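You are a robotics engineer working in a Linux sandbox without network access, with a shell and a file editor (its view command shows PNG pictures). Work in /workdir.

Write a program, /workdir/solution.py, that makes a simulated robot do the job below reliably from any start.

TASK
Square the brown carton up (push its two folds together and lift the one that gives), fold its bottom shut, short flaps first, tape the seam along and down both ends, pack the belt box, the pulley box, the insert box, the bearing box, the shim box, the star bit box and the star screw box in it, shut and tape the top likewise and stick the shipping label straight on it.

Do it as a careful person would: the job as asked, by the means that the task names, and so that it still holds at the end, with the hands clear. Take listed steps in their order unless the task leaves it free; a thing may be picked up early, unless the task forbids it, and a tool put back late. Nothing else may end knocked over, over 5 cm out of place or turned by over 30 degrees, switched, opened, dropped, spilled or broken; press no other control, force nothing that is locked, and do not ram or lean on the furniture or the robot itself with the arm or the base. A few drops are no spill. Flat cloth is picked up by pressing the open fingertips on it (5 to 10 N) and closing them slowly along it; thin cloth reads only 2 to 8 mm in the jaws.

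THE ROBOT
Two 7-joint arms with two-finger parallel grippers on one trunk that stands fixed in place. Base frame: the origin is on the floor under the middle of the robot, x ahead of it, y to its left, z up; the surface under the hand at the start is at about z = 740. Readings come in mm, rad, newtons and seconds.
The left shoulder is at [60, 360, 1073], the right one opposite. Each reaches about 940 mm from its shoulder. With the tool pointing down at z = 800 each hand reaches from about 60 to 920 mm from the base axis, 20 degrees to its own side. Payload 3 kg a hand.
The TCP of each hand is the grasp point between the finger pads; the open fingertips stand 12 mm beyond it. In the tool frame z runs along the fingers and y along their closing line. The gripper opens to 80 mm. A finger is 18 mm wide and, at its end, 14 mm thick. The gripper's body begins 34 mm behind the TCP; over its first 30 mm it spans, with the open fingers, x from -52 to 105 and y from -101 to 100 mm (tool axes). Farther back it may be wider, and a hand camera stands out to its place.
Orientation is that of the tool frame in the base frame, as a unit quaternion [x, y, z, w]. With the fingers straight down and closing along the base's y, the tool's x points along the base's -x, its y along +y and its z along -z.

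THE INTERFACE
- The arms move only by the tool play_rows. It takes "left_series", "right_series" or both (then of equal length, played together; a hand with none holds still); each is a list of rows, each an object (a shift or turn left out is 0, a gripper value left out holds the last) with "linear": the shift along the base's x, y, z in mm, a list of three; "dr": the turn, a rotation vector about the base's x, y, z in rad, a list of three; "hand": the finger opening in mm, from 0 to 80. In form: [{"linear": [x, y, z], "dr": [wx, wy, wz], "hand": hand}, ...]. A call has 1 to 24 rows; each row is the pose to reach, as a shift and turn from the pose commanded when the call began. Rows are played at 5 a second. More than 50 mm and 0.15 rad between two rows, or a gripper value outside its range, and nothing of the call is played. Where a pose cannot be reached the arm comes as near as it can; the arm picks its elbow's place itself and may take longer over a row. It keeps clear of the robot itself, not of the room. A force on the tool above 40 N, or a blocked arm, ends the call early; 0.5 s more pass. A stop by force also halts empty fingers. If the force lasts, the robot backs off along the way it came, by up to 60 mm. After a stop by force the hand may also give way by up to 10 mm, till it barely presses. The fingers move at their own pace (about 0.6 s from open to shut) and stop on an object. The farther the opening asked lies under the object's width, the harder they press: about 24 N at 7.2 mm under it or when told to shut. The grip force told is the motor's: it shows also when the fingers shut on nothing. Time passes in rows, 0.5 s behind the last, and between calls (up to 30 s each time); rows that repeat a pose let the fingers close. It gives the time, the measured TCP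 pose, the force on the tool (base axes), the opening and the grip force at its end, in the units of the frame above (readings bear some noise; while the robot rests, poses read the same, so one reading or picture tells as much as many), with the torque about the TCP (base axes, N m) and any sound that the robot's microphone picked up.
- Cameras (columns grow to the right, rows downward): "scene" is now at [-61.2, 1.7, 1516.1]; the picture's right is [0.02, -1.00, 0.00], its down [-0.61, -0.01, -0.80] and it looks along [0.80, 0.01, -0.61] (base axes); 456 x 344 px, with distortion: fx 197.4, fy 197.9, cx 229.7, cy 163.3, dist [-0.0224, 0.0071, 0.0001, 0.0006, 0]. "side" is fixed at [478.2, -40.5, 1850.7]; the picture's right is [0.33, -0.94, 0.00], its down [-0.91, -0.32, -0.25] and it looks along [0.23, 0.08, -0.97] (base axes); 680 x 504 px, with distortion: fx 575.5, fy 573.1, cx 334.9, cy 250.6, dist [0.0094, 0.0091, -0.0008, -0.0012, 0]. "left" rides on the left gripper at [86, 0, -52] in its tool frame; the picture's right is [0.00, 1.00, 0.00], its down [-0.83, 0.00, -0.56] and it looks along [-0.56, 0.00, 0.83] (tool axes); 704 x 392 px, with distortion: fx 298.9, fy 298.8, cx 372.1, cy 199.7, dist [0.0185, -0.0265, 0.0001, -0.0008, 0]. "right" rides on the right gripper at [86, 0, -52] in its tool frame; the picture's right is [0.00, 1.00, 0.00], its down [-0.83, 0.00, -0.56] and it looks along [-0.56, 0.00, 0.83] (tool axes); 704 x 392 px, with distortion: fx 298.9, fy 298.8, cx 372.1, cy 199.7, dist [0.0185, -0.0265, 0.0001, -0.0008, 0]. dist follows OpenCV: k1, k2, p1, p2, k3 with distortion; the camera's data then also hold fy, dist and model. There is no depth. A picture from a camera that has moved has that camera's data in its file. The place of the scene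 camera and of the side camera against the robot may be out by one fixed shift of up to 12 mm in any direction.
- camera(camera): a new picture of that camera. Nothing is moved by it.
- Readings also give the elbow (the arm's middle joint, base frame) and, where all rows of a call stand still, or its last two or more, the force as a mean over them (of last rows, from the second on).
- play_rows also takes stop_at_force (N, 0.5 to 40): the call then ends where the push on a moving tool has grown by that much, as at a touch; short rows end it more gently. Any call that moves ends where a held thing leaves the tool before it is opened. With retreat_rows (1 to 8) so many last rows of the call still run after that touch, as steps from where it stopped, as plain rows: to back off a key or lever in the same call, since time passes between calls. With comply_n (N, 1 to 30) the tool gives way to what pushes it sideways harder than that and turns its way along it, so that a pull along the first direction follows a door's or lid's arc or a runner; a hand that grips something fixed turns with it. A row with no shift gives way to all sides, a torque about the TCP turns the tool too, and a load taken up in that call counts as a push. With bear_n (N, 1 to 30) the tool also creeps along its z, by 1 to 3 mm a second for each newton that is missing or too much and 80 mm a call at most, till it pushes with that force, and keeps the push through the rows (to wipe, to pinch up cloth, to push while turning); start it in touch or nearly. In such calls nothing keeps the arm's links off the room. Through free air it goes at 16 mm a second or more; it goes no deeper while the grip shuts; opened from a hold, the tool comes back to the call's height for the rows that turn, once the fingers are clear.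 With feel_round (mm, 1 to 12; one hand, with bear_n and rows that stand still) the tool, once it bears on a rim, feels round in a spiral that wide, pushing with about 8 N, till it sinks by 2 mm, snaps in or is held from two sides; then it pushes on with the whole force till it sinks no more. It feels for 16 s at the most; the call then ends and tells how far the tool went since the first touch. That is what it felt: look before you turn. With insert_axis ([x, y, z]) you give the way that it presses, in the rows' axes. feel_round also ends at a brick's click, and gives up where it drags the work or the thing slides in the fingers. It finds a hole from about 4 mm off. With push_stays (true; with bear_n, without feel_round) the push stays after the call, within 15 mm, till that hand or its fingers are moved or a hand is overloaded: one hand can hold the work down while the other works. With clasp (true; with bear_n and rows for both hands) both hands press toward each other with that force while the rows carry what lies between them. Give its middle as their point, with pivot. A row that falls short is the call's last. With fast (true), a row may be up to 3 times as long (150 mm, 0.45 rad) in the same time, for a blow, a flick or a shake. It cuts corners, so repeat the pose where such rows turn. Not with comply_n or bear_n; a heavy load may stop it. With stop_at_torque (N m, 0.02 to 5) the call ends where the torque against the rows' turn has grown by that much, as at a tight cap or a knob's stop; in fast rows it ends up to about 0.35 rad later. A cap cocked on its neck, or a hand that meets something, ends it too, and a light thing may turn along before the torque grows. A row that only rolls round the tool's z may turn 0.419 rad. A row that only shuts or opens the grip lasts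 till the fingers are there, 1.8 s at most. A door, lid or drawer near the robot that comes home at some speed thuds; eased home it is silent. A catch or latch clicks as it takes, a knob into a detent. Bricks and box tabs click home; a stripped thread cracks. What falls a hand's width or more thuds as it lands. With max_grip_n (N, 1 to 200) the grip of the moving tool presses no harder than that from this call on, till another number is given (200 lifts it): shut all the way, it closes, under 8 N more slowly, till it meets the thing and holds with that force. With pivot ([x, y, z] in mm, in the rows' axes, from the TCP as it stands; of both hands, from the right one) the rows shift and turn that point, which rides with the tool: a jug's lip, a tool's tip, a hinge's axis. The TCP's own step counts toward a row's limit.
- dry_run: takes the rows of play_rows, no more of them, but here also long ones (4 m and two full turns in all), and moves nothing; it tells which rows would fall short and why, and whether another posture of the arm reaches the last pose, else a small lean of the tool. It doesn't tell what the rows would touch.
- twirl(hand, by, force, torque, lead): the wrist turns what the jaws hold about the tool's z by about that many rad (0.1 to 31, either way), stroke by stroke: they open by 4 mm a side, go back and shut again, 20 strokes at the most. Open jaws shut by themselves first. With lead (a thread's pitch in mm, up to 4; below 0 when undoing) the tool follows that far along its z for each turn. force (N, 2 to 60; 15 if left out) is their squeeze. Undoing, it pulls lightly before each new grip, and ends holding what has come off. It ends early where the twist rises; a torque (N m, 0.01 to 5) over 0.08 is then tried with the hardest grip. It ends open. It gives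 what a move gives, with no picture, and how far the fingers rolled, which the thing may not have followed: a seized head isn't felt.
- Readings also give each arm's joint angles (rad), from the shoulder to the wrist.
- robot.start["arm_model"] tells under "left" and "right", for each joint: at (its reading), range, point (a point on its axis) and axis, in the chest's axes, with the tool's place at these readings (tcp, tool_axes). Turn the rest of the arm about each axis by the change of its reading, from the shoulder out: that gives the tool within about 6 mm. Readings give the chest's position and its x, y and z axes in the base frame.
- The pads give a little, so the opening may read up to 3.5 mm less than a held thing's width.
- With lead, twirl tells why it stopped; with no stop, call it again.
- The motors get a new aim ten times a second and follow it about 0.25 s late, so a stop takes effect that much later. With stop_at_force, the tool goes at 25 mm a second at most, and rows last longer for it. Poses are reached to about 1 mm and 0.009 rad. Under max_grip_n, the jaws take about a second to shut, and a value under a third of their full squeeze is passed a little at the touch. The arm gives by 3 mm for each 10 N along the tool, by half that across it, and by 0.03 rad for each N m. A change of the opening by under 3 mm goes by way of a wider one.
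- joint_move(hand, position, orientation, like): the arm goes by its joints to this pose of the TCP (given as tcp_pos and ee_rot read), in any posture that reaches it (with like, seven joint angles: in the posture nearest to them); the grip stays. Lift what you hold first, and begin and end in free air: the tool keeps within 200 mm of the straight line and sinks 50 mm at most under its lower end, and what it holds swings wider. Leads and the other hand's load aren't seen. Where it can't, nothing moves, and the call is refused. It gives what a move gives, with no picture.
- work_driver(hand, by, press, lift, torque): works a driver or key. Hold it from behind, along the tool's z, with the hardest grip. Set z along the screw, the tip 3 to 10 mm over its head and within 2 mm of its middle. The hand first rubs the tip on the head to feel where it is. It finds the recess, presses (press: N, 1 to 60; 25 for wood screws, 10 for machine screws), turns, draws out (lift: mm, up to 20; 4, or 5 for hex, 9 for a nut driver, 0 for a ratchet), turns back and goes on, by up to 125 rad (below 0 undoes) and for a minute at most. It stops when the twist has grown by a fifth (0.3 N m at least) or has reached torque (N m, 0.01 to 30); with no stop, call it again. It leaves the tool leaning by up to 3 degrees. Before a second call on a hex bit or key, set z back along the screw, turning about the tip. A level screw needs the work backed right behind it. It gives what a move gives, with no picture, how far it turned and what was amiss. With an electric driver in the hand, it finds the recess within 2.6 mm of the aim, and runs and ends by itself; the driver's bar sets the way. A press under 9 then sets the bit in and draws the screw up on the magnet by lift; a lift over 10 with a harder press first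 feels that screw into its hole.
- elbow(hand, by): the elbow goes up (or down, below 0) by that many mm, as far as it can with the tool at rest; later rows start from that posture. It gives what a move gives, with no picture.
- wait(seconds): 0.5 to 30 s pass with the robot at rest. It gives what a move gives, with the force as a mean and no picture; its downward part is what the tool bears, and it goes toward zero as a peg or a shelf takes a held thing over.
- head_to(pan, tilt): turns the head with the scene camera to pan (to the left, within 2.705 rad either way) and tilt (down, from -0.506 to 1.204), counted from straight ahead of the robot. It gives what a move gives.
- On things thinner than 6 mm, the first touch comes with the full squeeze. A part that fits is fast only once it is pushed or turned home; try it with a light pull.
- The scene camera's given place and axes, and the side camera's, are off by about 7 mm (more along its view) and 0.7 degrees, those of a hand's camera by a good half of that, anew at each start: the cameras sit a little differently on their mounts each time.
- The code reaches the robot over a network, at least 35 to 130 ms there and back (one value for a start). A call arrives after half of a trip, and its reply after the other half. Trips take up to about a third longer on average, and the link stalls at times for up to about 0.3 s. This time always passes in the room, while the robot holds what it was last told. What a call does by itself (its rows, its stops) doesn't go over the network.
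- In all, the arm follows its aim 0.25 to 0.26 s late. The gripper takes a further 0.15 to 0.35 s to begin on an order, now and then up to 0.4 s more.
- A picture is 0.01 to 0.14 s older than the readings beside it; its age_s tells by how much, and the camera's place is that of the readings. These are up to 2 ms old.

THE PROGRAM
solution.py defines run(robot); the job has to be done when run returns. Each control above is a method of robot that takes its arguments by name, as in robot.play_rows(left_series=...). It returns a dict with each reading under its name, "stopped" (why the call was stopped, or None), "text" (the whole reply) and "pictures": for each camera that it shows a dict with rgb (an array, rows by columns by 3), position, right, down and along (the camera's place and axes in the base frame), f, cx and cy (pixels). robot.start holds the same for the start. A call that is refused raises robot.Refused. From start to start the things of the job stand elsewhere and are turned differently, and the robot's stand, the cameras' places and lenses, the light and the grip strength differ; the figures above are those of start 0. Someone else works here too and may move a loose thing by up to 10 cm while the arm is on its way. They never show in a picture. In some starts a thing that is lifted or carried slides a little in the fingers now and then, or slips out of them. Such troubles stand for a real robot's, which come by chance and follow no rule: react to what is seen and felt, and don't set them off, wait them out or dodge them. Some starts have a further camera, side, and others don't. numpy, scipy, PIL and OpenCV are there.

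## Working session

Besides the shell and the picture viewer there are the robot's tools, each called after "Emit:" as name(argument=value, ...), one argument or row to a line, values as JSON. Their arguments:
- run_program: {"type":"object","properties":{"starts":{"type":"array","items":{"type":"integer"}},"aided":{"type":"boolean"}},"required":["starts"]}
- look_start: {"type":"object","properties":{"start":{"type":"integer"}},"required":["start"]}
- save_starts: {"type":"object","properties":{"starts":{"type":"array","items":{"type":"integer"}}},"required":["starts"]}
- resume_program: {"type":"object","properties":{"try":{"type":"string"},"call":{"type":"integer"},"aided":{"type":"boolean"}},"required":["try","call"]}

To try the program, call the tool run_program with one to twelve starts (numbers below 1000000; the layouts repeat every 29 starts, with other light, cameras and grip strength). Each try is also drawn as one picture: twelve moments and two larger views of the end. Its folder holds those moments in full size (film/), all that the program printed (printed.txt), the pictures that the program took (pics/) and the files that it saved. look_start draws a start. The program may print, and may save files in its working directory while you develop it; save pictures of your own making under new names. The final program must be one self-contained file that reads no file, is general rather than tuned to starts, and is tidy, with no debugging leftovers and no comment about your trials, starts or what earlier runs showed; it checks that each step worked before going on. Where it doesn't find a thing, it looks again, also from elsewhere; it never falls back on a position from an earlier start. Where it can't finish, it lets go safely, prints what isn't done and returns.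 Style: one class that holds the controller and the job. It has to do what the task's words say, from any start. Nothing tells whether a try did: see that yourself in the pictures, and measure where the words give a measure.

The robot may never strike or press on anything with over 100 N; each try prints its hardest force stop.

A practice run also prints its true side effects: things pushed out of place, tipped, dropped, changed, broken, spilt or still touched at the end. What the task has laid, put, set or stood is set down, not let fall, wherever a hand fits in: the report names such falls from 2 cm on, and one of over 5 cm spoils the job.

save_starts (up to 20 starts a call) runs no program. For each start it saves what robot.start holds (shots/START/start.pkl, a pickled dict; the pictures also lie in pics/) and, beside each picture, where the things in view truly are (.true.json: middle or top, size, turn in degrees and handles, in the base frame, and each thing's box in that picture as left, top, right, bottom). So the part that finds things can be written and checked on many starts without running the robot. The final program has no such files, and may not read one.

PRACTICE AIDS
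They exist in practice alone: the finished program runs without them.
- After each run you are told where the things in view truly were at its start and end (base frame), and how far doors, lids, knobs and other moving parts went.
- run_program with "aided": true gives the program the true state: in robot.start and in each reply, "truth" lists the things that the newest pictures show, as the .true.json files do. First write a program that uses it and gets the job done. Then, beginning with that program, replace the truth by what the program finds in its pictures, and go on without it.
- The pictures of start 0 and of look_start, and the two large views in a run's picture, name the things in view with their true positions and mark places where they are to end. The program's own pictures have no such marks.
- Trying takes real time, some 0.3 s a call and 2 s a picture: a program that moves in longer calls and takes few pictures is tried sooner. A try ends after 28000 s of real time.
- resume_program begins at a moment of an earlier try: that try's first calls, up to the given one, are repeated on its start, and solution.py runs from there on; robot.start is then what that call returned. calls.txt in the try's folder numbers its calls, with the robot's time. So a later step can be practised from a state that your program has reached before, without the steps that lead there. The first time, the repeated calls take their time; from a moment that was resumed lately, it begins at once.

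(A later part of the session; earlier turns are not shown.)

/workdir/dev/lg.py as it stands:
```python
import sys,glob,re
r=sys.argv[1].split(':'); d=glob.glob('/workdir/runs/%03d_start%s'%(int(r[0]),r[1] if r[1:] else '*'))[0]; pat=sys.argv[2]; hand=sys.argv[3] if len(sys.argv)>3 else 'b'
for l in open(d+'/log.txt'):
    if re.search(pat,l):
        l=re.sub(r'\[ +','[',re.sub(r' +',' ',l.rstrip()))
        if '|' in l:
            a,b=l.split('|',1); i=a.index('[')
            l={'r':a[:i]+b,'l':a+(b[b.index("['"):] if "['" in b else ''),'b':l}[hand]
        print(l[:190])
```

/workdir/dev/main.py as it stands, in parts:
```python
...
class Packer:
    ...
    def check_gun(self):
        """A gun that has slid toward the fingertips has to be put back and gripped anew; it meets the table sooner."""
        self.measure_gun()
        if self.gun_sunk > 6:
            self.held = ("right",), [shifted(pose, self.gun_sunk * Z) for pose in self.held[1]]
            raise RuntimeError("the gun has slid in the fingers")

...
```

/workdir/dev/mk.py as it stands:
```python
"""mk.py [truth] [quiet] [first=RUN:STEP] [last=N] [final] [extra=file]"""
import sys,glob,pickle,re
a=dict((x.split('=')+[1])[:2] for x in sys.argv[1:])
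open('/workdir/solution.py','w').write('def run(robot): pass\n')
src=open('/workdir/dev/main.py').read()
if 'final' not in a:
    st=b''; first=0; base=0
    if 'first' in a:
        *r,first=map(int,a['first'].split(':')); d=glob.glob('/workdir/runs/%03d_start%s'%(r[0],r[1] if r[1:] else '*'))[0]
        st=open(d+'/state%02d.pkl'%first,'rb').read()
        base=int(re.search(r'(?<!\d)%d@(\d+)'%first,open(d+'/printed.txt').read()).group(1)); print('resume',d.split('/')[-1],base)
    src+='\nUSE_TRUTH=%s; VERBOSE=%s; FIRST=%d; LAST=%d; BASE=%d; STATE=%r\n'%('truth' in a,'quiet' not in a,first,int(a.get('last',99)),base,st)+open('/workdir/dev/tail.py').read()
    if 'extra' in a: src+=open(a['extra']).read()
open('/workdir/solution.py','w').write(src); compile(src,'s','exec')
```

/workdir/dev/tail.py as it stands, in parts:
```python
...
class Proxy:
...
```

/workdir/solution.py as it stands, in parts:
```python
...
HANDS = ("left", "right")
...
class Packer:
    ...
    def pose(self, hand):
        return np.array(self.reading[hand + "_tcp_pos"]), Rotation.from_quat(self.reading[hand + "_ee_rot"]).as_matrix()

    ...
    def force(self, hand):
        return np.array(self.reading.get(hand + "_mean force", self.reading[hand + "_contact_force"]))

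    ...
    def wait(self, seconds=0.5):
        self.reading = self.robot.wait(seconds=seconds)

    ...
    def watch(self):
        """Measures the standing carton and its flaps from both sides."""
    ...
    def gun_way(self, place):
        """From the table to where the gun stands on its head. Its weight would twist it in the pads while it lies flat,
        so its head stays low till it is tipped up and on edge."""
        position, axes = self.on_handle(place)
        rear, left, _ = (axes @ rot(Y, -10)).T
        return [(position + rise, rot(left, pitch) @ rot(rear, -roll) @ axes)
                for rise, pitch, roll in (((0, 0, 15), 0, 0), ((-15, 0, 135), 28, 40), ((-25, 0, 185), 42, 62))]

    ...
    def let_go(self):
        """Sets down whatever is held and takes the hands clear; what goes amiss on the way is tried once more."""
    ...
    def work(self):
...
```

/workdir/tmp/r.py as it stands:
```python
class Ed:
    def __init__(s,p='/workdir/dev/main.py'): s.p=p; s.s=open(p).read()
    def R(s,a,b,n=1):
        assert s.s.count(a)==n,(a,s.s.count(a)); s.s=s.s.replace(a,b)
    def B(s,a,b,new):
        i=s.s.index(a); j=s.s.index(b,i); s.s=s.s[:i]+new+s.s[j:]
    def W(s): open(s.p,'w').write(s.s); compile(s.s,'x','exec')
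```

```bash
cd /workdir && cat > tmp/e.py <<'E'
from r import Ed
e=Ed()
e.R('''        self.check_gun()
        self.wait(2)
        self.gun_load, self.roller = self.force("right"), ((126, -37), 0)
        self.taping = self.parted = False
''','''        self.roller, self.taping, self.parted = ((126, -37), 0), False, False
        self.check_gun()
        self.wait(2)
        self.gun_load = self.force("right")
''')
e.W()
E
PYTHONPATH=tmp python3 tmp/e.py && cat > dev/x10.py <<'E'

class G(Dev):
    def persist(s, step):
        for s.attempt in range(s.first_attempt, 6):
            s.first_attempt = 0
            try: return step()
            except s.troubles as error: problem = error
            s.let_go()
        return problem
    def measure_gun(s):
        super().measure_gun(); print('sunk %.1f'%s.gun_sunk)
def run(robot):
    p = G(Proxy(robot)); vars(p).update(pickle.loads(STATE)); p.aim={h:p.pose(h) for h in HANDS}; p.first_attempt=1
    p.held=("right",),p.gun_way(p.gun_home)[::-1]
    p.gun_length,p.roller_shift,p.roller,p.parted,p.taping=179.0,np.array([0,4.5]),((10,13),90),True,False
    try: p.check_gun()
    except RuntimeError as e: print(e)
    p.let_go(); print('taped',p.taped)
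    p.work(); p.watch()
E
python3 dev/mk.py quiet first=123:294:16 extra=dev/x10.py; grep -n '^BASE\|BASE *=' solution.py | cut -c1-80
```

```text
resume 123_start294 426
1533:USE_TRUTH=False; VERBOSE=False; FIRST=16; LAST=99; BASE=426; STATE=b'\x80\x
```

Emit:
resume_program(
  try="123_start294",
  call=477,
)

```text
start 294: the program ran to its end; ended at 1190 s after 160 calls; force stops 0; side effects: none; picture: runs/124_start294/film.png
truly, at the start (base frame, mm): brown carton middle [711.0, 90.0, 742.0], turned -84.0 degrees; belt box middle [681.0, 300.0, 754.0], turned -77.0 degrees; brown carton inside top [667.0, 86.0, 823.0], turned -84.0 degrees; pulley box middle [803.0, 265.0, 755.0], turned -97.0 degrees; insert box middle [587.0, 284.0, 751.0], turned -77.0 degrees; bearing box middle [647.0, 447.0, 754.0], turned -102.0 degrees; shim box middle [878.0, 337.0, 750.0], turned -116.0 degrees; star bit box middle [851.0, 443.0, 750.0], turned -126.0 degrees; star screw box middle [714.0, 464.0, 751.0], turned -103.0 degrees; shipping label middle [724.0, -432.0, 815.0], turned -100.0 degrees; brown carton back bottom flap middle [636.0, -78.0, 751.0], turned to 0.0 degrees (shut 90.0, open 0.0); brown carton front bottom flap middle [620.0, 81.0, 742.0], turned to 0.0 degrees (shut 90.0, open 0.0); brown carton left bottom flap middle [621.0, 111.0, 748.0], turned to 0.0 degrees (shut 90.0, open 0.0); brown carton back wall middle [727.0, -69.0, 751.0], turned to 178.0 degrees (shut 90.0, open 0.0); brown carton left wall middle [708.0, 120.0, 748.0], turned to 2.0 degrees (shut 90.0, open 0.0); red tape gun middle [744.0, -241.0, 769.0], turned 2.0 degrees
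truly, at the end (base frame, mm): brown carton middle [652.0, -92.0, 792.0], turned 169.0 degrees; belt box middle [660.0, -41.0, 757.0], turned 79.0 degrees; brown carton inside top [668.0, -12.0, 748.0], turned 169.0 degrees; pulley box middle [674.0, 30.0, 758.0], turned -10.0 degrees; insert box middle [660.0, -46.0, 782.0], turned 79.0 degrees; bearing box middle [674.0, 29.0, 787.0], turned -100.0 degrees; shim box middle [661.0, -48.0, 803.0], turned 79.0 degrees; star bit box middle [672.0, 24.0, 811.0], turned -100.0 degrees; star screw box middle [661.0, -47.0, 824.0], turned 79.0 degrees; shipping label middle [618.0, -40.0, 845.0], turned -101.0 degrees; brown carton back top flap middle [675.0, 29.0, 843.0], turned to 89.8 degrees (shut 90.0, open 0.0); brown carton front top flap middle [660.0, -52.0, 843.0], turned to 90.0 degrees (shut 90.0, open 0.0); brown carton right top flap middle [598.0, 2.0, 839.0], turned to 89.7 degrees (shut 90.0, open 0.0); brown carton back wall middle [683.0, 69.0, 792.0], turned to 90.1 degrees (shut 90.0, open 0.0); brown carton left top flap middle [738.0, -25.0, 839.0], turned to 89.7 degrees (shut 90.0, open 0.0); brown carton right wall middle [558.0, 9.0, 792.0], turned to 89.9 degrees (shut 90.0, open 0.0)
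truly, parts that move: brown carton back bottom flap turns from 90 (shut) to 0 (open) degrees: 0 at the start, -44.1 to 90.3 on the way, 90 at the end; brown carton front bottom flap turns from 90 (shut) to 0 (open) degrees: 0 at the start, -43.3 to 90.3 on the way, 90 at the end; brown carton left bottom flap turns from 90 (shut) to 0 (open) degrees: 0 at the start, -5.7 to 95.9 on the way, 89.7 at the end; brown carton back wall turns from 90 (shut) to 0 (open) degrees: 178 at the start, 45 to 178 on the way, 90.1 at the end; brown carton left wall turns from 90 (shut) to 0 (open) degrees: 2 at the start, 2 to 135 on the way, 89.9 at the end; brown carton left top flap turns from 90 (shut) to 0 (open) degrees: 0 at the start, -37.3 to 96 on the way, 89.7 at the end; brown carton front top flap turns from 90 (shut) to 0 (open) degrees: 0 at the start, -89.1 to 90.3 on the way, 90 at the end; brown carton back top flap turns from 90 (shut) to 0 (open) degrees: 0 at the start, -90.7 to 90.3 on the way, 89.8 at the end
sunk 17.9
the gun has slid in the fingers
taped False
again 16@440 sunk 0.0
sunk 0.0
sunk 0.0
17@523 The carton is packed, taped and labelled.
```

```bash
cd /workdir && cp dev/final_121.py solution.py
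```

```text
(no output)
```

```bash
cd /workdir; cp dev/main.py dev/main_125.py; python3 dev/mk.py final && cmp solution.py dev/main.py && python3 -m py_compile solution.py && diff dev/main_121.py solution.py; python3 dev/lg.py 124 '^(42[7-9]|43[0-9]|440) ' r | cut -c1-130
```

```text
218c218
<         self.gun_seat, self.gun_load, self.gun_length = np.eye(3), np.zeros(3), 179.0
---
>         self.gun_seat, self.gun_sunk, self.gun_load, self.gun_length = np.eye(3), 0.0, np.zeros(3), 179.0
979c979
<         self.measure_gun()
---
>         self.check_gun()
1069c1069,1071
<         """Finds how the gun sits in the fingers: the handle's two edges in the picture meet where it points."""
---
>         """Finds how the gun sits in the fingers.
> 
>         The handle's two edges in the picture meet where it points, and lie the closer the farther it has sunk."""
1081c1083,1085
<         rear = self.pose("right")[1].T @ self.camera_pose(view)[1] @ np.cross(*planes)
---
>         (position, axes), (eye, eye_axes) = self.pose("right"), self.camera_pose(view)
>         planes = np.array(planes) @ eye_axes.T @ axes
>         rear = np.cross(*planes)
1084a1089,1097
>         _, depth = np.linalg.solve(planes[:, 1:], planes @ axes.T @ (eye - position) - planes[:, 1] * (-11, 11))
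>         self.gun_sunk = np.clip(depth + 7, 0, 25)
> 
>     def check_gun(self):
>         """A gun that has slid toward the fingertips has to be put back and gripped anew; it meets the table sooner."""
>         self.measure_gun()
>         if self.gun_sunk > 6:
>             self.held = ("right",), [shifted(pose, self.gun_sunk * Z) for pose in self.held[1]]
>             raise RuntimeError("the gun has slid in the fingers")
1089,1090c1102,1104
<         position = self.at(spot[0], 0, self.face + spot[1]) - self.gun_length * axis + 37 * side
<         return position, np.c_[-axis, side, np.cross(side, axis)] @ self.gun_seat.T
---
>         axes = np.c_[-axis, side, np.cross(side, axis)]
>         position = self.at(spot[0], 0, self.face + spot[1]) + axes @ (self.gun_length, 37, -self.gun_sunk)
>         return position, axes @ self.gun_seat.T
1105a1120
>             self.require(not self.parted, "the tape parted on the way")
1121c1136,1137
<         self.measure_gun()
---
>         self.roller, self.taping, self.parted = ((126, -37), 0), False, False
>         self.check_gun()
1123,1124c1139
<         self.gun_load, self.roller = self.force("right"), ((126, -37), 0)
<         self.taping = self.parted = False
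---
>         self.gun_load = self.force("right")
1158d1172
<         self.require(not self.parted, "the tape parted on the way")
1167c1181,1182
<         if facing == 180:
---
>         whole = facing == 180 and spot[1] < -30 and not self.parted
>         if facing == 180 and not self.parted:
1172c1187
<         self.taped = self.parted and facing == 180
---
>         self.taped = whole and self.parted
427 look:407 t917  [679.8 -13.3 1043.4] F[1.7 1.2 9.6] g22.1 Tz-0.11
429 cut_tape:1188 t920  [679.3 -15.1 1085. ] F[0. 0.5 -4.1] g22.1 Tz0.15
430 cut_tape:1189 t921  [679.7 -15.2 1084.5] F[0.3 -0.1 -4.2] g22.1 Tz0.17
431 cut_tape:1191 t923  [564.8 -182.6 1117.9] F[0.2 0.6 -3.8] g22.1 Tz0.22
432 put_back:390 t924  [564.9 -182.4 1118.1] F[-0.3 0.1 -4. ] g22.1 Tz0.23
433 put_back:391 t929  [708.3 -262.3 796.2] F[-0.8 -0.7 -1.3] g22.1 Tz0.14
434 put_back:392 t931  [707.5 -261.4 788.2] F[-0.7 -1.2 2.1] g22.1 Tz0.08 ["stopped in row 5 (right hand): the force on the tool c
435 put_back:393 t932  [707.3 -261.4 788.2] F[-0.1 -0.1 0.4] g46.8 Tz0.01
436 put_back:396 t934  [706.3 -261.7 1098.8] F[0.1 -0.7 -0.2] g46.8 Tz0.00
437 withdraw:1487 t936  [706.6 -260.9 1098.8] F[0.2 -0.1 -0.1] g46.8 Tz0.00
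438 withdraw:1488 t937  [706.6 -261. 1098.8] F[0.3 -1.2 0.2] g46.8 Tz0.03
439 park:324 t941  [706.7 -260.9 1098.8] F[0.9 -0.4 -0.5] g46.8 Tz-0.02
440 park:324 t944  [560.1 -330.2 1099.9] F[-0.3 -0.4 0.6] g46.8 Tz-0.02
```

View /workdir/runs/124_start294/film.png

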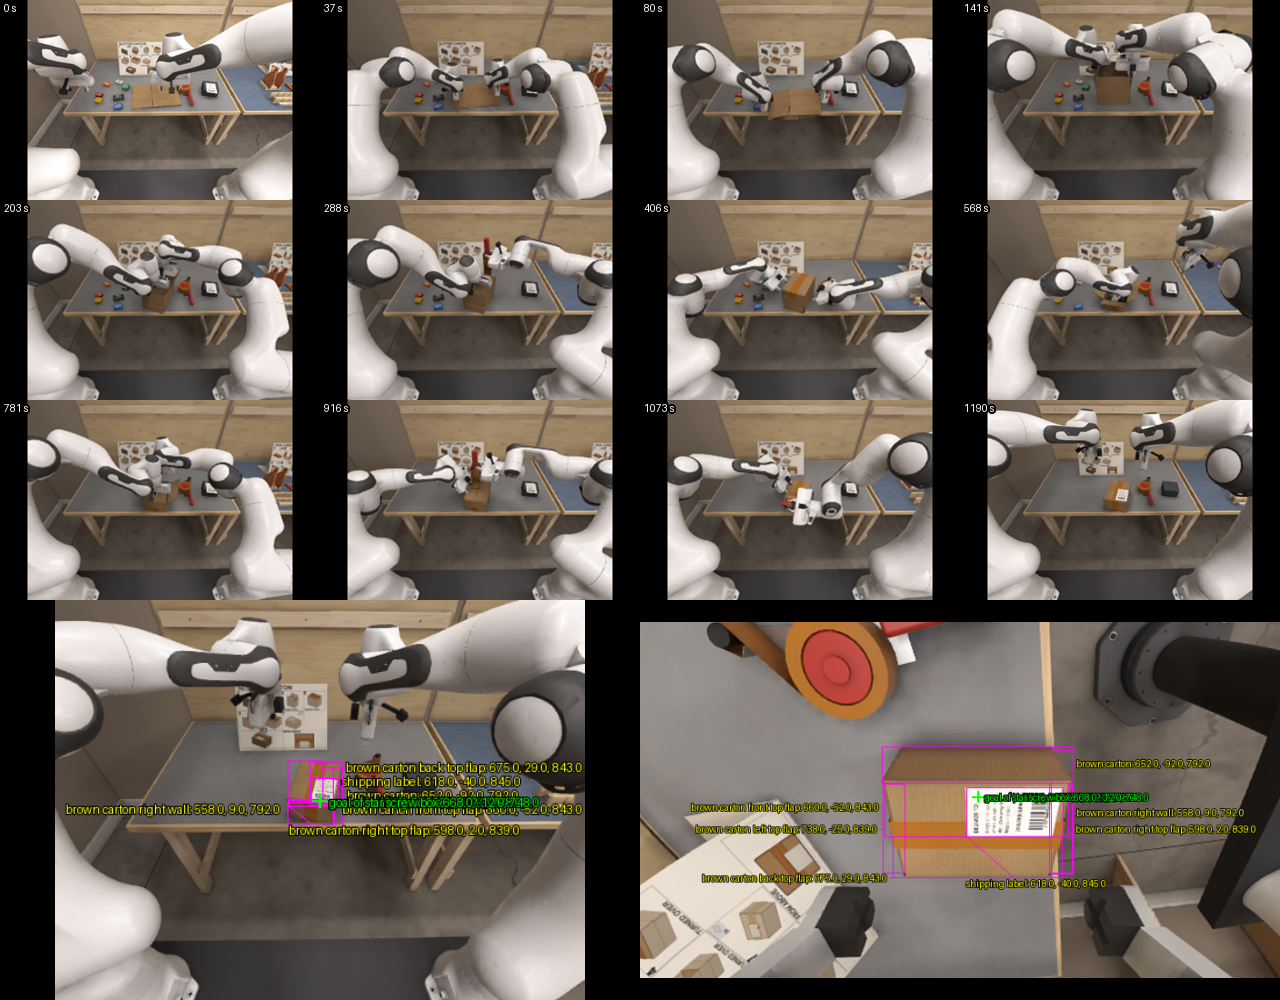

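Emit:
run_program(
  starts=[319,320,321,322,323,348,349,350,351,352,23,24],
)

```text
start 319: the program ran to its end; ended at 1078 s after 561 calls; force stops 0; side effects: none; picture: runs/125_start319/film.png
truly, at the start (base frame, mm): brown carton middle [679.0, 139.0, 742.0], turned -76.0 degrees; belt box middle [710.0, 320.0, 754.0], turned -92.0 degrees; brown carton inside top [635.0, 128.0, 823.0], turned -76.0 degrees; pulley box middle [809.0, 323.0, 755.0], turned -88.0 degrees; insert box middle [632.0, 320.0, 751.0], turned -75.0 degrees; bearing box middle [608.0, 424.0, 754.0], turned -93.0 degrees; shim box middle [876.0, 266.0, 750.0], turned -94.0 degrees; star bit box middle [792.0, 470.0, 750.0], turned -62.0 degrees; star screw box middle [713.0, 413.0, 751.0], turned -67.0 degrees; shipping label middle [810.0, -419.0, 815.0], turned -85.0 degrees; brown carton back bottom flap middle [629.0, -38.0, 751.0], turned to 0.0 degrees (shut 90.0, open 0.0); brown carton back wall middle [718.0, -16.0, 751.0], turned to 178.0 degrees (shut 90.0, open 0.0); brown carton back top flap middle [806.0, 7.0, 751.0], turned to 0.0 degrees (shut 90.0, open 0.0); brown carton front bottom flap middle [590.0, 117.0, 742.0], turned to 0.0 degrees (shut 90.0, open 0.0); brown carton left bottom flap middle [586.0, 147.0, 748.0], turned to 0.0 degrees (shut 90.0, open 0.0); brown carton left wall middle [671.0, 169.0, 748.0], turned to 2.0 degrees (shut 90.0, open 0.0)
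truly, at the end (base frame, mm): brown carton middle [650.0, -92.0, 792.0], turned 169.0 degrees; belt box middle [656.0, -47.0, 757.0], turned 79.0 degrees; brown carton inside top [666.0, -11.0, 748.0], turned 169.0 degrees; pulley box middle [672.0, 35.0, 758.0], turned -101.0 degrees; insert box middle [656.0, -51.0, 782.0], turned 78.0 degrees; bearing box middle [672.0, 33.0, 787.0], turned -101.0 degrees; shim box middle [657.0, -48.0, 803.0], turned 168.0 degrees; star bit box middle [671.0, 29.0, 811.0], turned -101.0 degrees; star screw box middle [656.0, -49.0, 824.0], turned 78.0 degrees; shipping label middle [616.0, -41.0, 845.0], turned -101.0 degrees; brown carton back top flap middle [674.0, 29.0, 843.0], turned to 89.9 degrees (shut 90.0, open 0.0); brown carton front top flap middle [658.0, -52.0, 843.0], turned to 90.1 degrees (shut 90.0, open 0.0); brown carton right top flap middle [596.0, 3.0, 839.0], turned to 89.8 degrees (shut 90.0, open 0.0); brown carton back wall middle [682.0, 69.0, 792.0], turned to 90.4 degrees (shut 90.0, open 0.0); brown carton left top flap middle [736.0, -26.0, 839.0], turned to 89.8 degrees (shut 90.0, open 0.0); brown carton right wall middle [556.0, 11.0, 792.0], turned to 89.6 degrees (shut 90.0, open 0.0)
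truly, parts that move: brown carton back bottom flap turns from 90 (shut) to 0 (open) degrees: 0 at the start, -43 to 90.3 on the way, 90 at the end; brown carton back wall turns from 90 (shut) to 0 (open) degrees: 178 at the start, 90.2 to 178 on the way, 90.4 at the end; brown carton back top flap turns from 90 (shut) to 0 (open) degrees: 0 at the start, -89.1 to 90.3 on the way, 89.9 at the end; brown carton front bottom flap turns from 90 (shut) to 0 (open) degrees: 0 at the start, -42.4 to 90.3 on the way, 90 at the end; brown carton left bottom flap turns from 90 (shut) to 0 (open) degrees: 0 at the start, -6.6 to 95.1 on the way, 89.7 at the end; brown carton left wall turns from 90 (shut) to 0 (open) degrees: 2 at the start, 2 to 135 on the way, 89.6 at the end; brown carton left top flap turns from 90 (shut) to 0 (open) degrees: 0 at the start, -36.6 to 96.4 on the way, 89.8 at the end; brown carton front top flap turns from 90 (shut) to 0 (open) degrees: 0 at the start, -89.4 to 90.3 on the way, 90.1 at the end
The carton is packed, taped and labelled.

start 320: the program ran to its end; ended at 1090 s after 565 calls; force stops 0; side effects: none; picture: runs/125_start320/film.png
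truly, at the start (base frame, mm): brown carton middle [668.0, 97.0, 742.0], turned -91.0 degrees; belt box middle [726.0, 313.0, 754.0], turned -77.0 degrees; brown carton inside top [623.0, 98.0, 823.0], turned -91.0 degrees; pulley box middle [816.0, 326.0, 755.0], turned -87.0 degrees; insert box middle [619.0, 280.0, 751.0], turned -105.0 degrees; bearing box middle [601.0, 445.0, 754.0], turned -100.0 degrees; shim box middle [912.0, 330.0, 750.0], turned -75.0 degrees; star bit box middle [831.0, 425.0, 750.0], turned -91.0 degrees; star screw box middle [720.0, 464.0, 751.0], turned -80.0 degrees; shipping label middle [852.0, -417.0, 815.0], turned -106.0 degrees; brown carton back bottom flap middle [575.0, -62.0, 751.0], turned to 0.0 degrees (shut 90.0, open 0.0); brown carton right bottom flap middle [579.0, -92.0, 745.0], turned to -0.0 degrees (shut 90.0, open 0.0); brown carton front bottom flap middle [576.0, 98.0, 742.0], turned to 0.0 degrees (shut 90.0, open 0.0); brown carton left bottom flap middle [581.0, 128.0, 748.0], turned to 0.0 degrees (shut 90.0, open 0.0); brown carton back wall middle [666.0, -63.0, 751.0], turned to 178.0 degrees (shut 90.0, open 0.0); brown carton left wall middle [668.0, 127.0, 748.0], turned to 2.0 degrees (shut 90.0, open 0.0)
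truly, at the end (base frame, mm): brown carton middle [650.0, -92.0, 792.0], turned 169.0 degrees; belt box middle [656.0, -47.0, 757.0], turned 78.0 degrees; brown carton inside top [666.0, -12.0, 748.0], turned 169.0 degrees; pulley box middle [672.0, 30.0, 758.0], turned -102.0 degrees; insert box middle [655.0, -50.0, 782.0], turned 78.0 degrees; bearing box middle [672.0, 30.0, 787.0], turned -102.0 degrees; shim box middle [655.0, -50.0, 803.0], turned 168.0 degrees; star bit box middle [670.0, 26.0, 811.0], turned -101.0 degrees; star screw box middle [654.0, -52.0, 824.0], turned 79.0 degrees; shipping label middle [614.0, -41.0, 845.0], turned -102.0 degrees; brown carton back top flap middle [673.0, 29.0, 843.0], turned to 89.9 degrees (shut 90.0, open 0.0); brown carton front top flap middle [658.0, -52.0, 843.0], turned to 90.1 degrees (shut 90.0, open 0.0); brown carton right top flap middle [596.0, 3.0, 839.0], turned to 89.8 degrees (shut 90.0, open 0.0); brown carton back wall middle [681.0, 69.0, 792.0], turned to 90.4 degrees (shut 90.0, open 0.0); brown carton left top flap middle [736.0, -26.0, 839.0], turned to 89.8 degrees (shut 90.0, open 0.0); brown carton right wall middle [556.0, 11.0, 792.0], turned to 89.6 degrees (shut 90.0, open 0.0)
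truly, parts that move: brown carton back bottom flap turns from 90 (shut) to 0 (open) degrees: 0 at the start, -41.5 to 90.3 on the way, 90 at the end; brown carton right bottom flap turns from 90 (shut) to 0 (open) degrees: -0 at the start, -6.3 to 95.8 on the way, 89.7 at the end; brown carton front bottom flap turns from 90 (shut) to 0 (open) degrees: 0 at the start, -42.6 to 90.3 on the way, 90 at the end; brown carton left bottom flap turns from 90 (shut) to 0 (open) degrees: 0 at the start, -6.2 to 95.7 on the way, 89.7 at the end; brown carton back wall turns from 90 (shut) to 0 (open) degrees: 178 at the start, 89.8 to 178 on the way, 90.4 at the end; brown carton left wall turns from 90 (shut) to 0 (open) degrees: 2 at the start, 2 to 135 on the way, 89.6 at the end; brown carton left top flap turns from 90 (shut) to 0 (open) degrees: 0 at the start, -37.4 to 94.9 on the way, 89.8 at the end; brown carton back top flap turns from 90 (shut) to 0 (open) degrees: 0 at the start, -89.7 to 90.3 on the way, 89.9 at the end
The carton is packed, taped and labelled.

start 321: the program ran to its end; ended at 1072 s after 569 calls; force stops 0; side effects: none; picture: runs/125_start321/film.png
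truly, at the start (base frame, mm): brown carton middle [670.0, 127.0, 742.0], turned -70.0 degrees; belt box middle [698.0, 315.0, 754.0], turned -72.0 degrees; brown carton inside top [628.0, 112.0, 823.0], turned -70.0 degrees; pulley box middle [810.0, 304.0, 755.0], turned -91.0 degrees; insert box middle [621.0, 295.0, 751.0], turned -93.0 degrees; bearing box middle [638.0, 415.0, 754.0], turned -118.0 degrees; shim box middle [900.0, 284.0, 750.0], turned -105.0 degrees; star bit box middle [835.0, 425.0, 750.0], turned -76.0 degrees; star screw box middle [724.0, 465.0, 751.0], turned -68.0 degrees; shipping label middle [885.0, -400.0, 815.0], turned -92.0 degrees; brown carton back bottom flap middle [639.0, -55.0, 751.0], turned to 0.0 degrees (shut 90.0, open 0.0); brown carton front bottom flap middle [584.0, 96.0, 742.0], turned to 0.0 degrees (shut 90.0, open 0.0); brown carton left bottom flap middle [577.0, 125.0, 748.0], turned to 0.0 degrees (shut 90.0, open 0.0); brown carton back wall middle [725.0, -23.0, 751.0], turned to 178.0 degrees (shut 90.0, open 0.0); brown carton left wall middle [660.0, 155.0, 748.0], turned to 2.0 degrees (shut 90.0, open 0.0); red tape gun middle [744.0, -241.0, 769.0], turned 2.0 degrees
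truly, at the end (base frame, mm): brown carton middle [653.0, -87.0, 792.0], turned 169.0 degrees; belt box middle [659.0, -37.0, 757.0], turned 79.0 degrees; brown carton inside top [669.0, -7.0, 748.0], turned 169.0 degrees; pulley box middle [675.0, 38.0, 758.0], turned -11.0 degrees; insert box middle [660.0, -43.0, 782.0], turned 79.0 degrees; bearing box middle [675.0, 39.0, 787.0], turned -100.0 degrees; shim box middle [660.0, -43.0, 803.0], turned 169.0 degrees; star bit box middle [674.0, 34.0, 811.0], turned -99.0 degrees; star screw box middle [660.0, -43.0, 824.0], turned 79.0 degrees; shipping label middle [614.0, -34.0, 845.0], turned -102.0 degrees; brown carton back top flap middle [673.0, 34.0, 843.0], turned to 89.9 degrees (shut 90.0, open 0.0); brown carton front top flap middle [661.0, -47.0, 843.0], turned to 90.1 degrees (shut 90.0, open 0.0); brown carton right top flap middle [598.0, 9.0, 839.0], turned to 89.8 degrees (shut 90.0, open 0.0); brown carton back wall middle [681.0, 74.0, 792.0], turned to 91.5 degrees (shut 90.0, open 0.0); brown carton left top flap middle [737.0, -21.0, 839.0], turned to 89.8 degrees (shut 90.0, open 0.0); brown carton right wall middle [558.0, 16.0, 792.0], turned to 88.5 degrees (shut 90.0, open 0.0)
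truly, parts that move: brown carton back bottom flap turns from 90 (shut) to 0 (open) degrees: 0 at the start, -42.7 to 90.3 on the way, 90 at the end; brown carton front bottom flap turns from 90 (shut) to 0 (open) degrees: 0 at the start, -43 to 90.3 on the way, 90 at the end; brown carton left bottom flap turns from 90 (shut) to 0 (open) degrees: 0 at the start, -6.7 to 95.4 on the way, 89.7 at the end; brown carton back wall turns from 90 (shut) to 0 (open) degrees: 178 at the start, 90.8 to 178 on the way, 91.5 at the end; brown carton left wall turns from 90 (shut) to 0 (open) degrees: 2 at the start, 2 to 135 on the way, 88.5 at the end; brown carton left top flap turns from 90 (shut) to 0 (open) degrees: 0 at the start, -36.2 to 94.8 on the way, 89.8 at the end; brown carton front top flap turns from 90 (shut) to 0 (open) degrees: 0 at the start, -88.2 to 90.3 on the way, 90.1 at the end; brown carton right bottom flap turns from 90 (shut) to 0 (open) degrees: -0 at the start, -5.9 to 95.3 on the way, 89.7 at the end
The carton is packed, taped and labelled.

start 322: the program ran to its end; ended at 1058 s after 576 calls; force stops 0; side effects: none; picture: runs/125_start322/film.png
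truly, at the start (base frame, mm): brown carton middle [653.0, 141.0, 742.0], turned -78.0 degrees; belt box middle [735.0, 332.0, 754.0], turned -92.0 degrees; brown carton inside top [610.0, 132.0, 823.0], turned -78.0 degrees; pulley box middle [810.0, 327.0, 755.0], turned -100.0 degrees; insert box middle [637.0, 314.0, 751.0], turned -99.0 degrees; bearing box middle [648.0, 459.0, 754.0], turned -97.0 degrees; shim box middle [885.0, 427.0, 750.0], turned -105.0 degrees; star bit box middle [804.0, 414.0, 750.0], turned -122.0 degrees; star screw box middle [737.0, 419.0, 751.0], turned -96.0 degrees; shipping label middle [757.0, -399.0, 815.0], turned -118.0 degrees; brown carton back bottom flap middle [596.0, -34.0, 751.0], turned to 0.0 degrees (shut 90.0, open 0.0); brown carton front bottom flap middle [564.0, 123.0, 742.0], turned to 0.0 degrees (shut 90.0, open 0.0); brown carton left bottom flap middle [561.0, 153.0, 748.0], turned to 0.0 degrees (shut 90.0, open 0.0); brown carton back wall middle [686.0, -15.0, 751.0], turned to 178.0 degrees (shut 90.0, open 0.0)
truly, at the end (base frame, mm): brown carton middle [646.0, -92.0, 792.0], turned 169.0 degrees; belt box middle [654.0, -41.0, 757.0], turned 79.0 degrees; brown carton inside top [662.0, -12.0, 748.0], turned 169.0 degrees; pulley box middle [668.0, 32.0, 758.0], turned -101.0 degrees; insert box middle [652.0, -48.0, 782.0], turned 78.0 degrees; bearing box middle [667.0, 30.0, 787.0], turned -102.0 degrees; shim box middle [653.0, -49.0, 803.0], turned 79.0 degrees; star bit box middle [667.0, 27.0, 811.0], turned -102.0 degrees; star screw box middle [653.0, -48.0, 824.0], turned 78.0 degrees; shipping label middle [610.0, -43.0, 845.0], turned -100.0 degrees; brown carton back top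 flap middle [667.0, 29.0, 843.0], turned to 89.8 degrees (shut 90.0, open 0.0); brown carton front top flap middle [654.0, -52.0, 843.0], turned to 90.0 degrees (shut 90.0, open 0.0); brown carton right top flap middle [591.0, 2.0, 839.0], turned to 89.7 degrees (shut 90.0, open 0.0); brown carton back wall middle [675.0, 69.0, 792.0], turned to 91.1 degrees (shut 90.0, open 0.0); brown carton left top flap middle [730.0, -26.0, 839.0], turned to 89.7 degrees (shut 90.0, open 0.0); red tape gun middle [709.0, -239.0, 769.0], turned 2.0 degrees
truly, parts that move: brown carton back bottom flap turns from 90 (shut) to 0 (open) degrees: 0 at the start, -43.3 to 90.3 on the way, 90 at the end; brown carton front bottom flap turns from 90 (shut) to 0 (open) degrees: 0 at the start, -43 to 90.3 on the way, 90 at the end; brown carton left bottom flap turns from 90 (shut) to 0 (open) degrees: 0 at the start, -6.7 to 96.6 on the way, 89.7 at the end; brown carton back wall turns from 90 (shut) to 0 (open) degrees: 178 at the start, 90.9 to 178 on the way, 91.1 at the end; brown carton left wall turns from 90 (shut) to 0 (open) degrees: 2 at the start, 2 to 135 on the way, 89 at the end; brown carton left top flap turns from 90 (shut) to 0 (open) degrees: 0 at the start, -36.9 to 95.8 on the way, 89.7 at the end; brown carton front top flap turns from 90 (shut) to 0 (open) degrees: 0 at the start, -89.2 to 90.3 on the way, 90 at the end; brown carton right wall turns from 90 (shut) to 0 (open) degrees: 2 at the start, 2 to 135 on the way, 88.9 at the end
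The carton is packed, taped and labelled.

start 323: the program ran to its end; ended at 1040 s after 564 calls; force stops 0; side effects: none; picture: runs/125_start323/film.png
truly, at the start (base frame, mm): brown carton middle [711.0, 90.0, 742.0], turned -84.0 degrees; belt box middle [681.0, 300.0, 754.0], turned -77.0 degrees; brown carton inside top [667.0, 86.0, 823.0], turned -84.0 degrees; pulley box middle [803.0, 265.0, 755.0], turned -97.0 degrees; insert box middle [587.0, 284.0, 751.0], turned -77.0 degrees; bearing box middle [647.0, 447.0, 754.0], turned -102.0 degrees; shim box middle [878.0, 337.0, 750.0], turned -116.0 degrees; star bit box middle [851.0, 443.0, 750.0], turned -126.0 degrees; star screw box middle [714.0, 464.0, 751.0], turned -103.0 degrees; shipping label middle [724.0, -432.0, 815.0], turned -100.0 degrees; brown carton back bottom flap middle [636.0, -78.0, 751.0], turned to 0.0 degrees (shut 90.0, open 0.0); brown carton right bottom flap middle [643.0, -108.0, 745.0], turned to -0.0 degrees (shut 90.0, open 0.0); brown carton front bottom flap middle [620.0, 81.0, 742.0], turned to 0.0 degrees (shut 90.0, open 0.0); brown carton left bottom flap middle [621.0, 111.0, 748.0], turned to 0.0 degrees (shut 90.0, open 0.0); brown carton back wall middle [727.0, -69.0, 751.0], turned to 178.0 degrees (shut 90.0, open 0.0); brown carton left wall middle [708.0, 120.0, 748.0], turned to 2.0 degrees (shut 90.0, open 0.0)
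truly, at the end (base frame, mm): brown carton middle [650.0, -89.0, 792.0], turned 169.0 degrees; belt box middle [659.0, -35.0, 757.0], turned 79.0 degrees; brown carton inside top [666.0, -8.0, 748.0], turned 169.0 degrees; pulley box middle [673.0, 32.0, 758.0], turned -11.0 degrees; insert box middle [660.0, -42.0, 782.0], turned 79.0 degrees; bearing box middle [675.0, 32.0, 787.0], turned -101.0 degrees; shim box middle [662.0, -46.0, 803.0], turned 80.0 degrees; star bit box middle [674.0, 28.0, 811.0], turned -102.0 degrees; star screw box middle [659.0, -45.0, 824.0], turned 79.0 degrees; shipping label middle [613.0, -36.0, 845.0], turned -101.0 degrees; brown carton front top flap middle [658.0, -49.0, 843.0], turned to 90.1 degrees (shut 90.0, open 0.0); brown carton back top flap middle [673.0, 32.0, 843.0], turned to 89.9 degrees (shut 90.0, open 0.0); brown carton right top flap middle [596.0, 6.0, 839.0], turned to 89.8 degrees (shut 90.0, open 0.0); brown carton back wall middle [681.0, 72.0, 792.0], turned to 90.4 degrees (shut 90.0, open 0.0); brown carton left top flap middle [735.0, -22.0, 839.0], turned to 89.8 degrees (shut 90.0, open 0.0); brown carton right wall middle [556.0, 14.0, 792.0], turned to 89.6 degrees (shut 90.0, open 0.0)
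truly, parts that move: brown carton back bottom flap turns from 90 (shut) to 0 (open) degrees: 0 at the start, -42.7 to 90.3 on the way, 90 at the end; brown carton right bottom flap turns from 90 (shut) to 0 (open) degrees: -0 at the start, -6.3 to 95.2 on the way, 89.7 at the end; brown carton front bottom flap turns from 90 (shut) to 0 (open) degrees: 0 at the start, -43.2 to 90.3 on the way, 90 at the end; brown carton left bottom flap turns from 90 (shut) to 0 (open) degrees: 0 at the start, -7.2 to 96 on the way, 89.7 at the end; brown carton back wall turns from 90 (shut) to 0 (open) degrees: 178 at the start, 89.5 to 178 on the way, 90.4 at the end; brown carton left wall turns from 90 (shut) to 0 (open) degrees: 2 at the start, 2 to 135 on the way, 89.6 at the end; brown carton left top flap turns from 90 (shut) to 0 (open) degrees: 0 at the start, -36.5 to 95.9 on the way, 89.8 at the end; brown carton right wall turns from 90 (shut) to 0 (open) degrees: 2 at the start, 2 to 135 on the way, 89.6 at the end
The carton is packed, taped and labelled.

start 348: the program ran to its end; ended at 1155 s after 645 calls; force stops 0; side effects: none; picture: runs/125_start348/film.png
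truly, at the start (base frame, mm): brown carton middle [679.0, 139.0, 742.0], turned -76.0 degrees; belt box middle [710.0, 320.0, 754.0], turned -92.0 degrees; brown carton inside top [635.0, 128.0, 823.0], turned -76.0 degrees; pulley box middle [809.0, 323.0, 755.0], turned -88.0 degrees; insert box middle [632.0, 320.0, 751.0], turned -75.0 degrees; bearing box middle [608.0, 424.0, 754.0], turned -93.0 degrees; shim box middle [876.0, 266.0, 750.0], turned -94.0 degrees; star bit box middle [792.0, 470.0, 750.0], turned -62.0 degrees; star screw box middle [713.0, 413.0, 751.0], turned -67.0 degrees; shipping label middle [810.0, -419.0, 815.0], turned -85.0 degrees; brown carton back bottom flap middle [629.0, -38.0, 751.0], turned to 0.0 degrees (shut 90.0, open 0.0); brown carton front bottom flap middle [590.0, 117.0, 742.0], turned to 0.0 degrees (shut 90.0, open 0.0); brown carton left bottom flap middle [586.0, 147.0, 748.0], turned to 0.0 degrees (shut 90.0, open 0.0); brown carton back wall middle [718.0, -16.0, 751.0], turned to 178.0 degrees (shut 90.0, open 0.0); brown carton left wall middle [671.0, 169.0, 748.0], turned to 2.0 degrees (shut 90.0, open 0.0); brown carton back top flap middle [806.0, 7.0, 751.0], turned to 0.0 degrees (shut 90.0, open 0.0)
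truly, at the end (base frame, mm): brown carton middle [650.0, -89.0, 792.0], turned 169.0 degrees; belt box middle [657.0, -41.0, 757.0], turned 78.0 degrees; brown carton inside top [667.0, -9.0, 748.0], turned 169.0 degrees; pulley box middle [673.0, 37.0, 758.0], turned -101.0 degrees; insert box middle [655.0, -45.0, 782.0], turned -12.0 degrees; bearing box middle [671.0, 34.0, 787.0], turned -101.0 degrees; shim box middle [655.0, -47.0, 803.0], turned 168.0 degrees; star bit box middle [668.0, 29.0, 811.0], turned -101.0 degrees; star screw box middle [654.0, -48.0, 824.0], turned 78.0 degrees; shipping label middle [614.0, -38.0, 845.0], turned -101.0 degrees; brown carton front top flap middle [659.0, -50.0, 843.0], turned to 90.0 degrees (shut 90.0, open 0.0); brown carton back top flap middle [671.0, 32.0, 843.0], turned to 89.8 degrees (shut 90.0, open 0.0); brown carton right top flap middle [595.0, 6.0, 839.0], turned to 89.7 degrees (shut 90.0, open 0.0); brown carton left top flap middle [734.0, -24.0, 839.0], turned to 89.7 degrees (shut 90.0, open 0.0); brown carton back wall middle [679.0, 72.0, 792.0], turned to 91.5 degrees (shut 90.0, open 0.0); brown carton right wall middle [555.0, 13.0, 792.0], turned to 88.5 degrees (shut 90.0, open 0.0)
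truly, parts that move: brown carton back bottom flap turns from 90 (shut) to 0 (open) degrees: 0 at the start, -43.7 to 90.3 on the way, 90 at the end; brown carton front bottom flap turns from 90 (shut) to 0 (open) degrees: 0 at the start, -42.2 to 90.3 on the way, 90 at the end; brown carton left bottom flap turns from 90 (shut) to 0 (open) degrees: 0 at the start, -6.2 to 94.7 on the way, 89.7 at the end; brown carton back wall turns from 90 (shut) to 0 (open) degrees: 178 at the start, 89.7 to 178 on the way, 91.5 at the end; brown carton left wall turns from 90 (shut) to 0 (open) degrees: 2 at the start, 2 to 135 on the way, 88.6 at the end; brown carton back top flap turns from 90 (shut) to 0 (open) degrees: 0 at the start, -88.5 to 90.3 on the way, 89.8 at the end; brown carton left top flap turns from 90 (shut) to 0 (open) degrees: 0 at the start, -37.5 to 93.9 on the way, 89.7 at the end; brown carton front top flap turns from 90 (shut) to 0 (open) degrees: 0 at the start, -89.2 to 90.3 on the way, 90 at the end
The carton is packed, taped and labelled.

start 349: the program ran to its end; ended at 1167 s after 628 calls; force stops 0; side effects: none; picture: runs/125_start349/film.png
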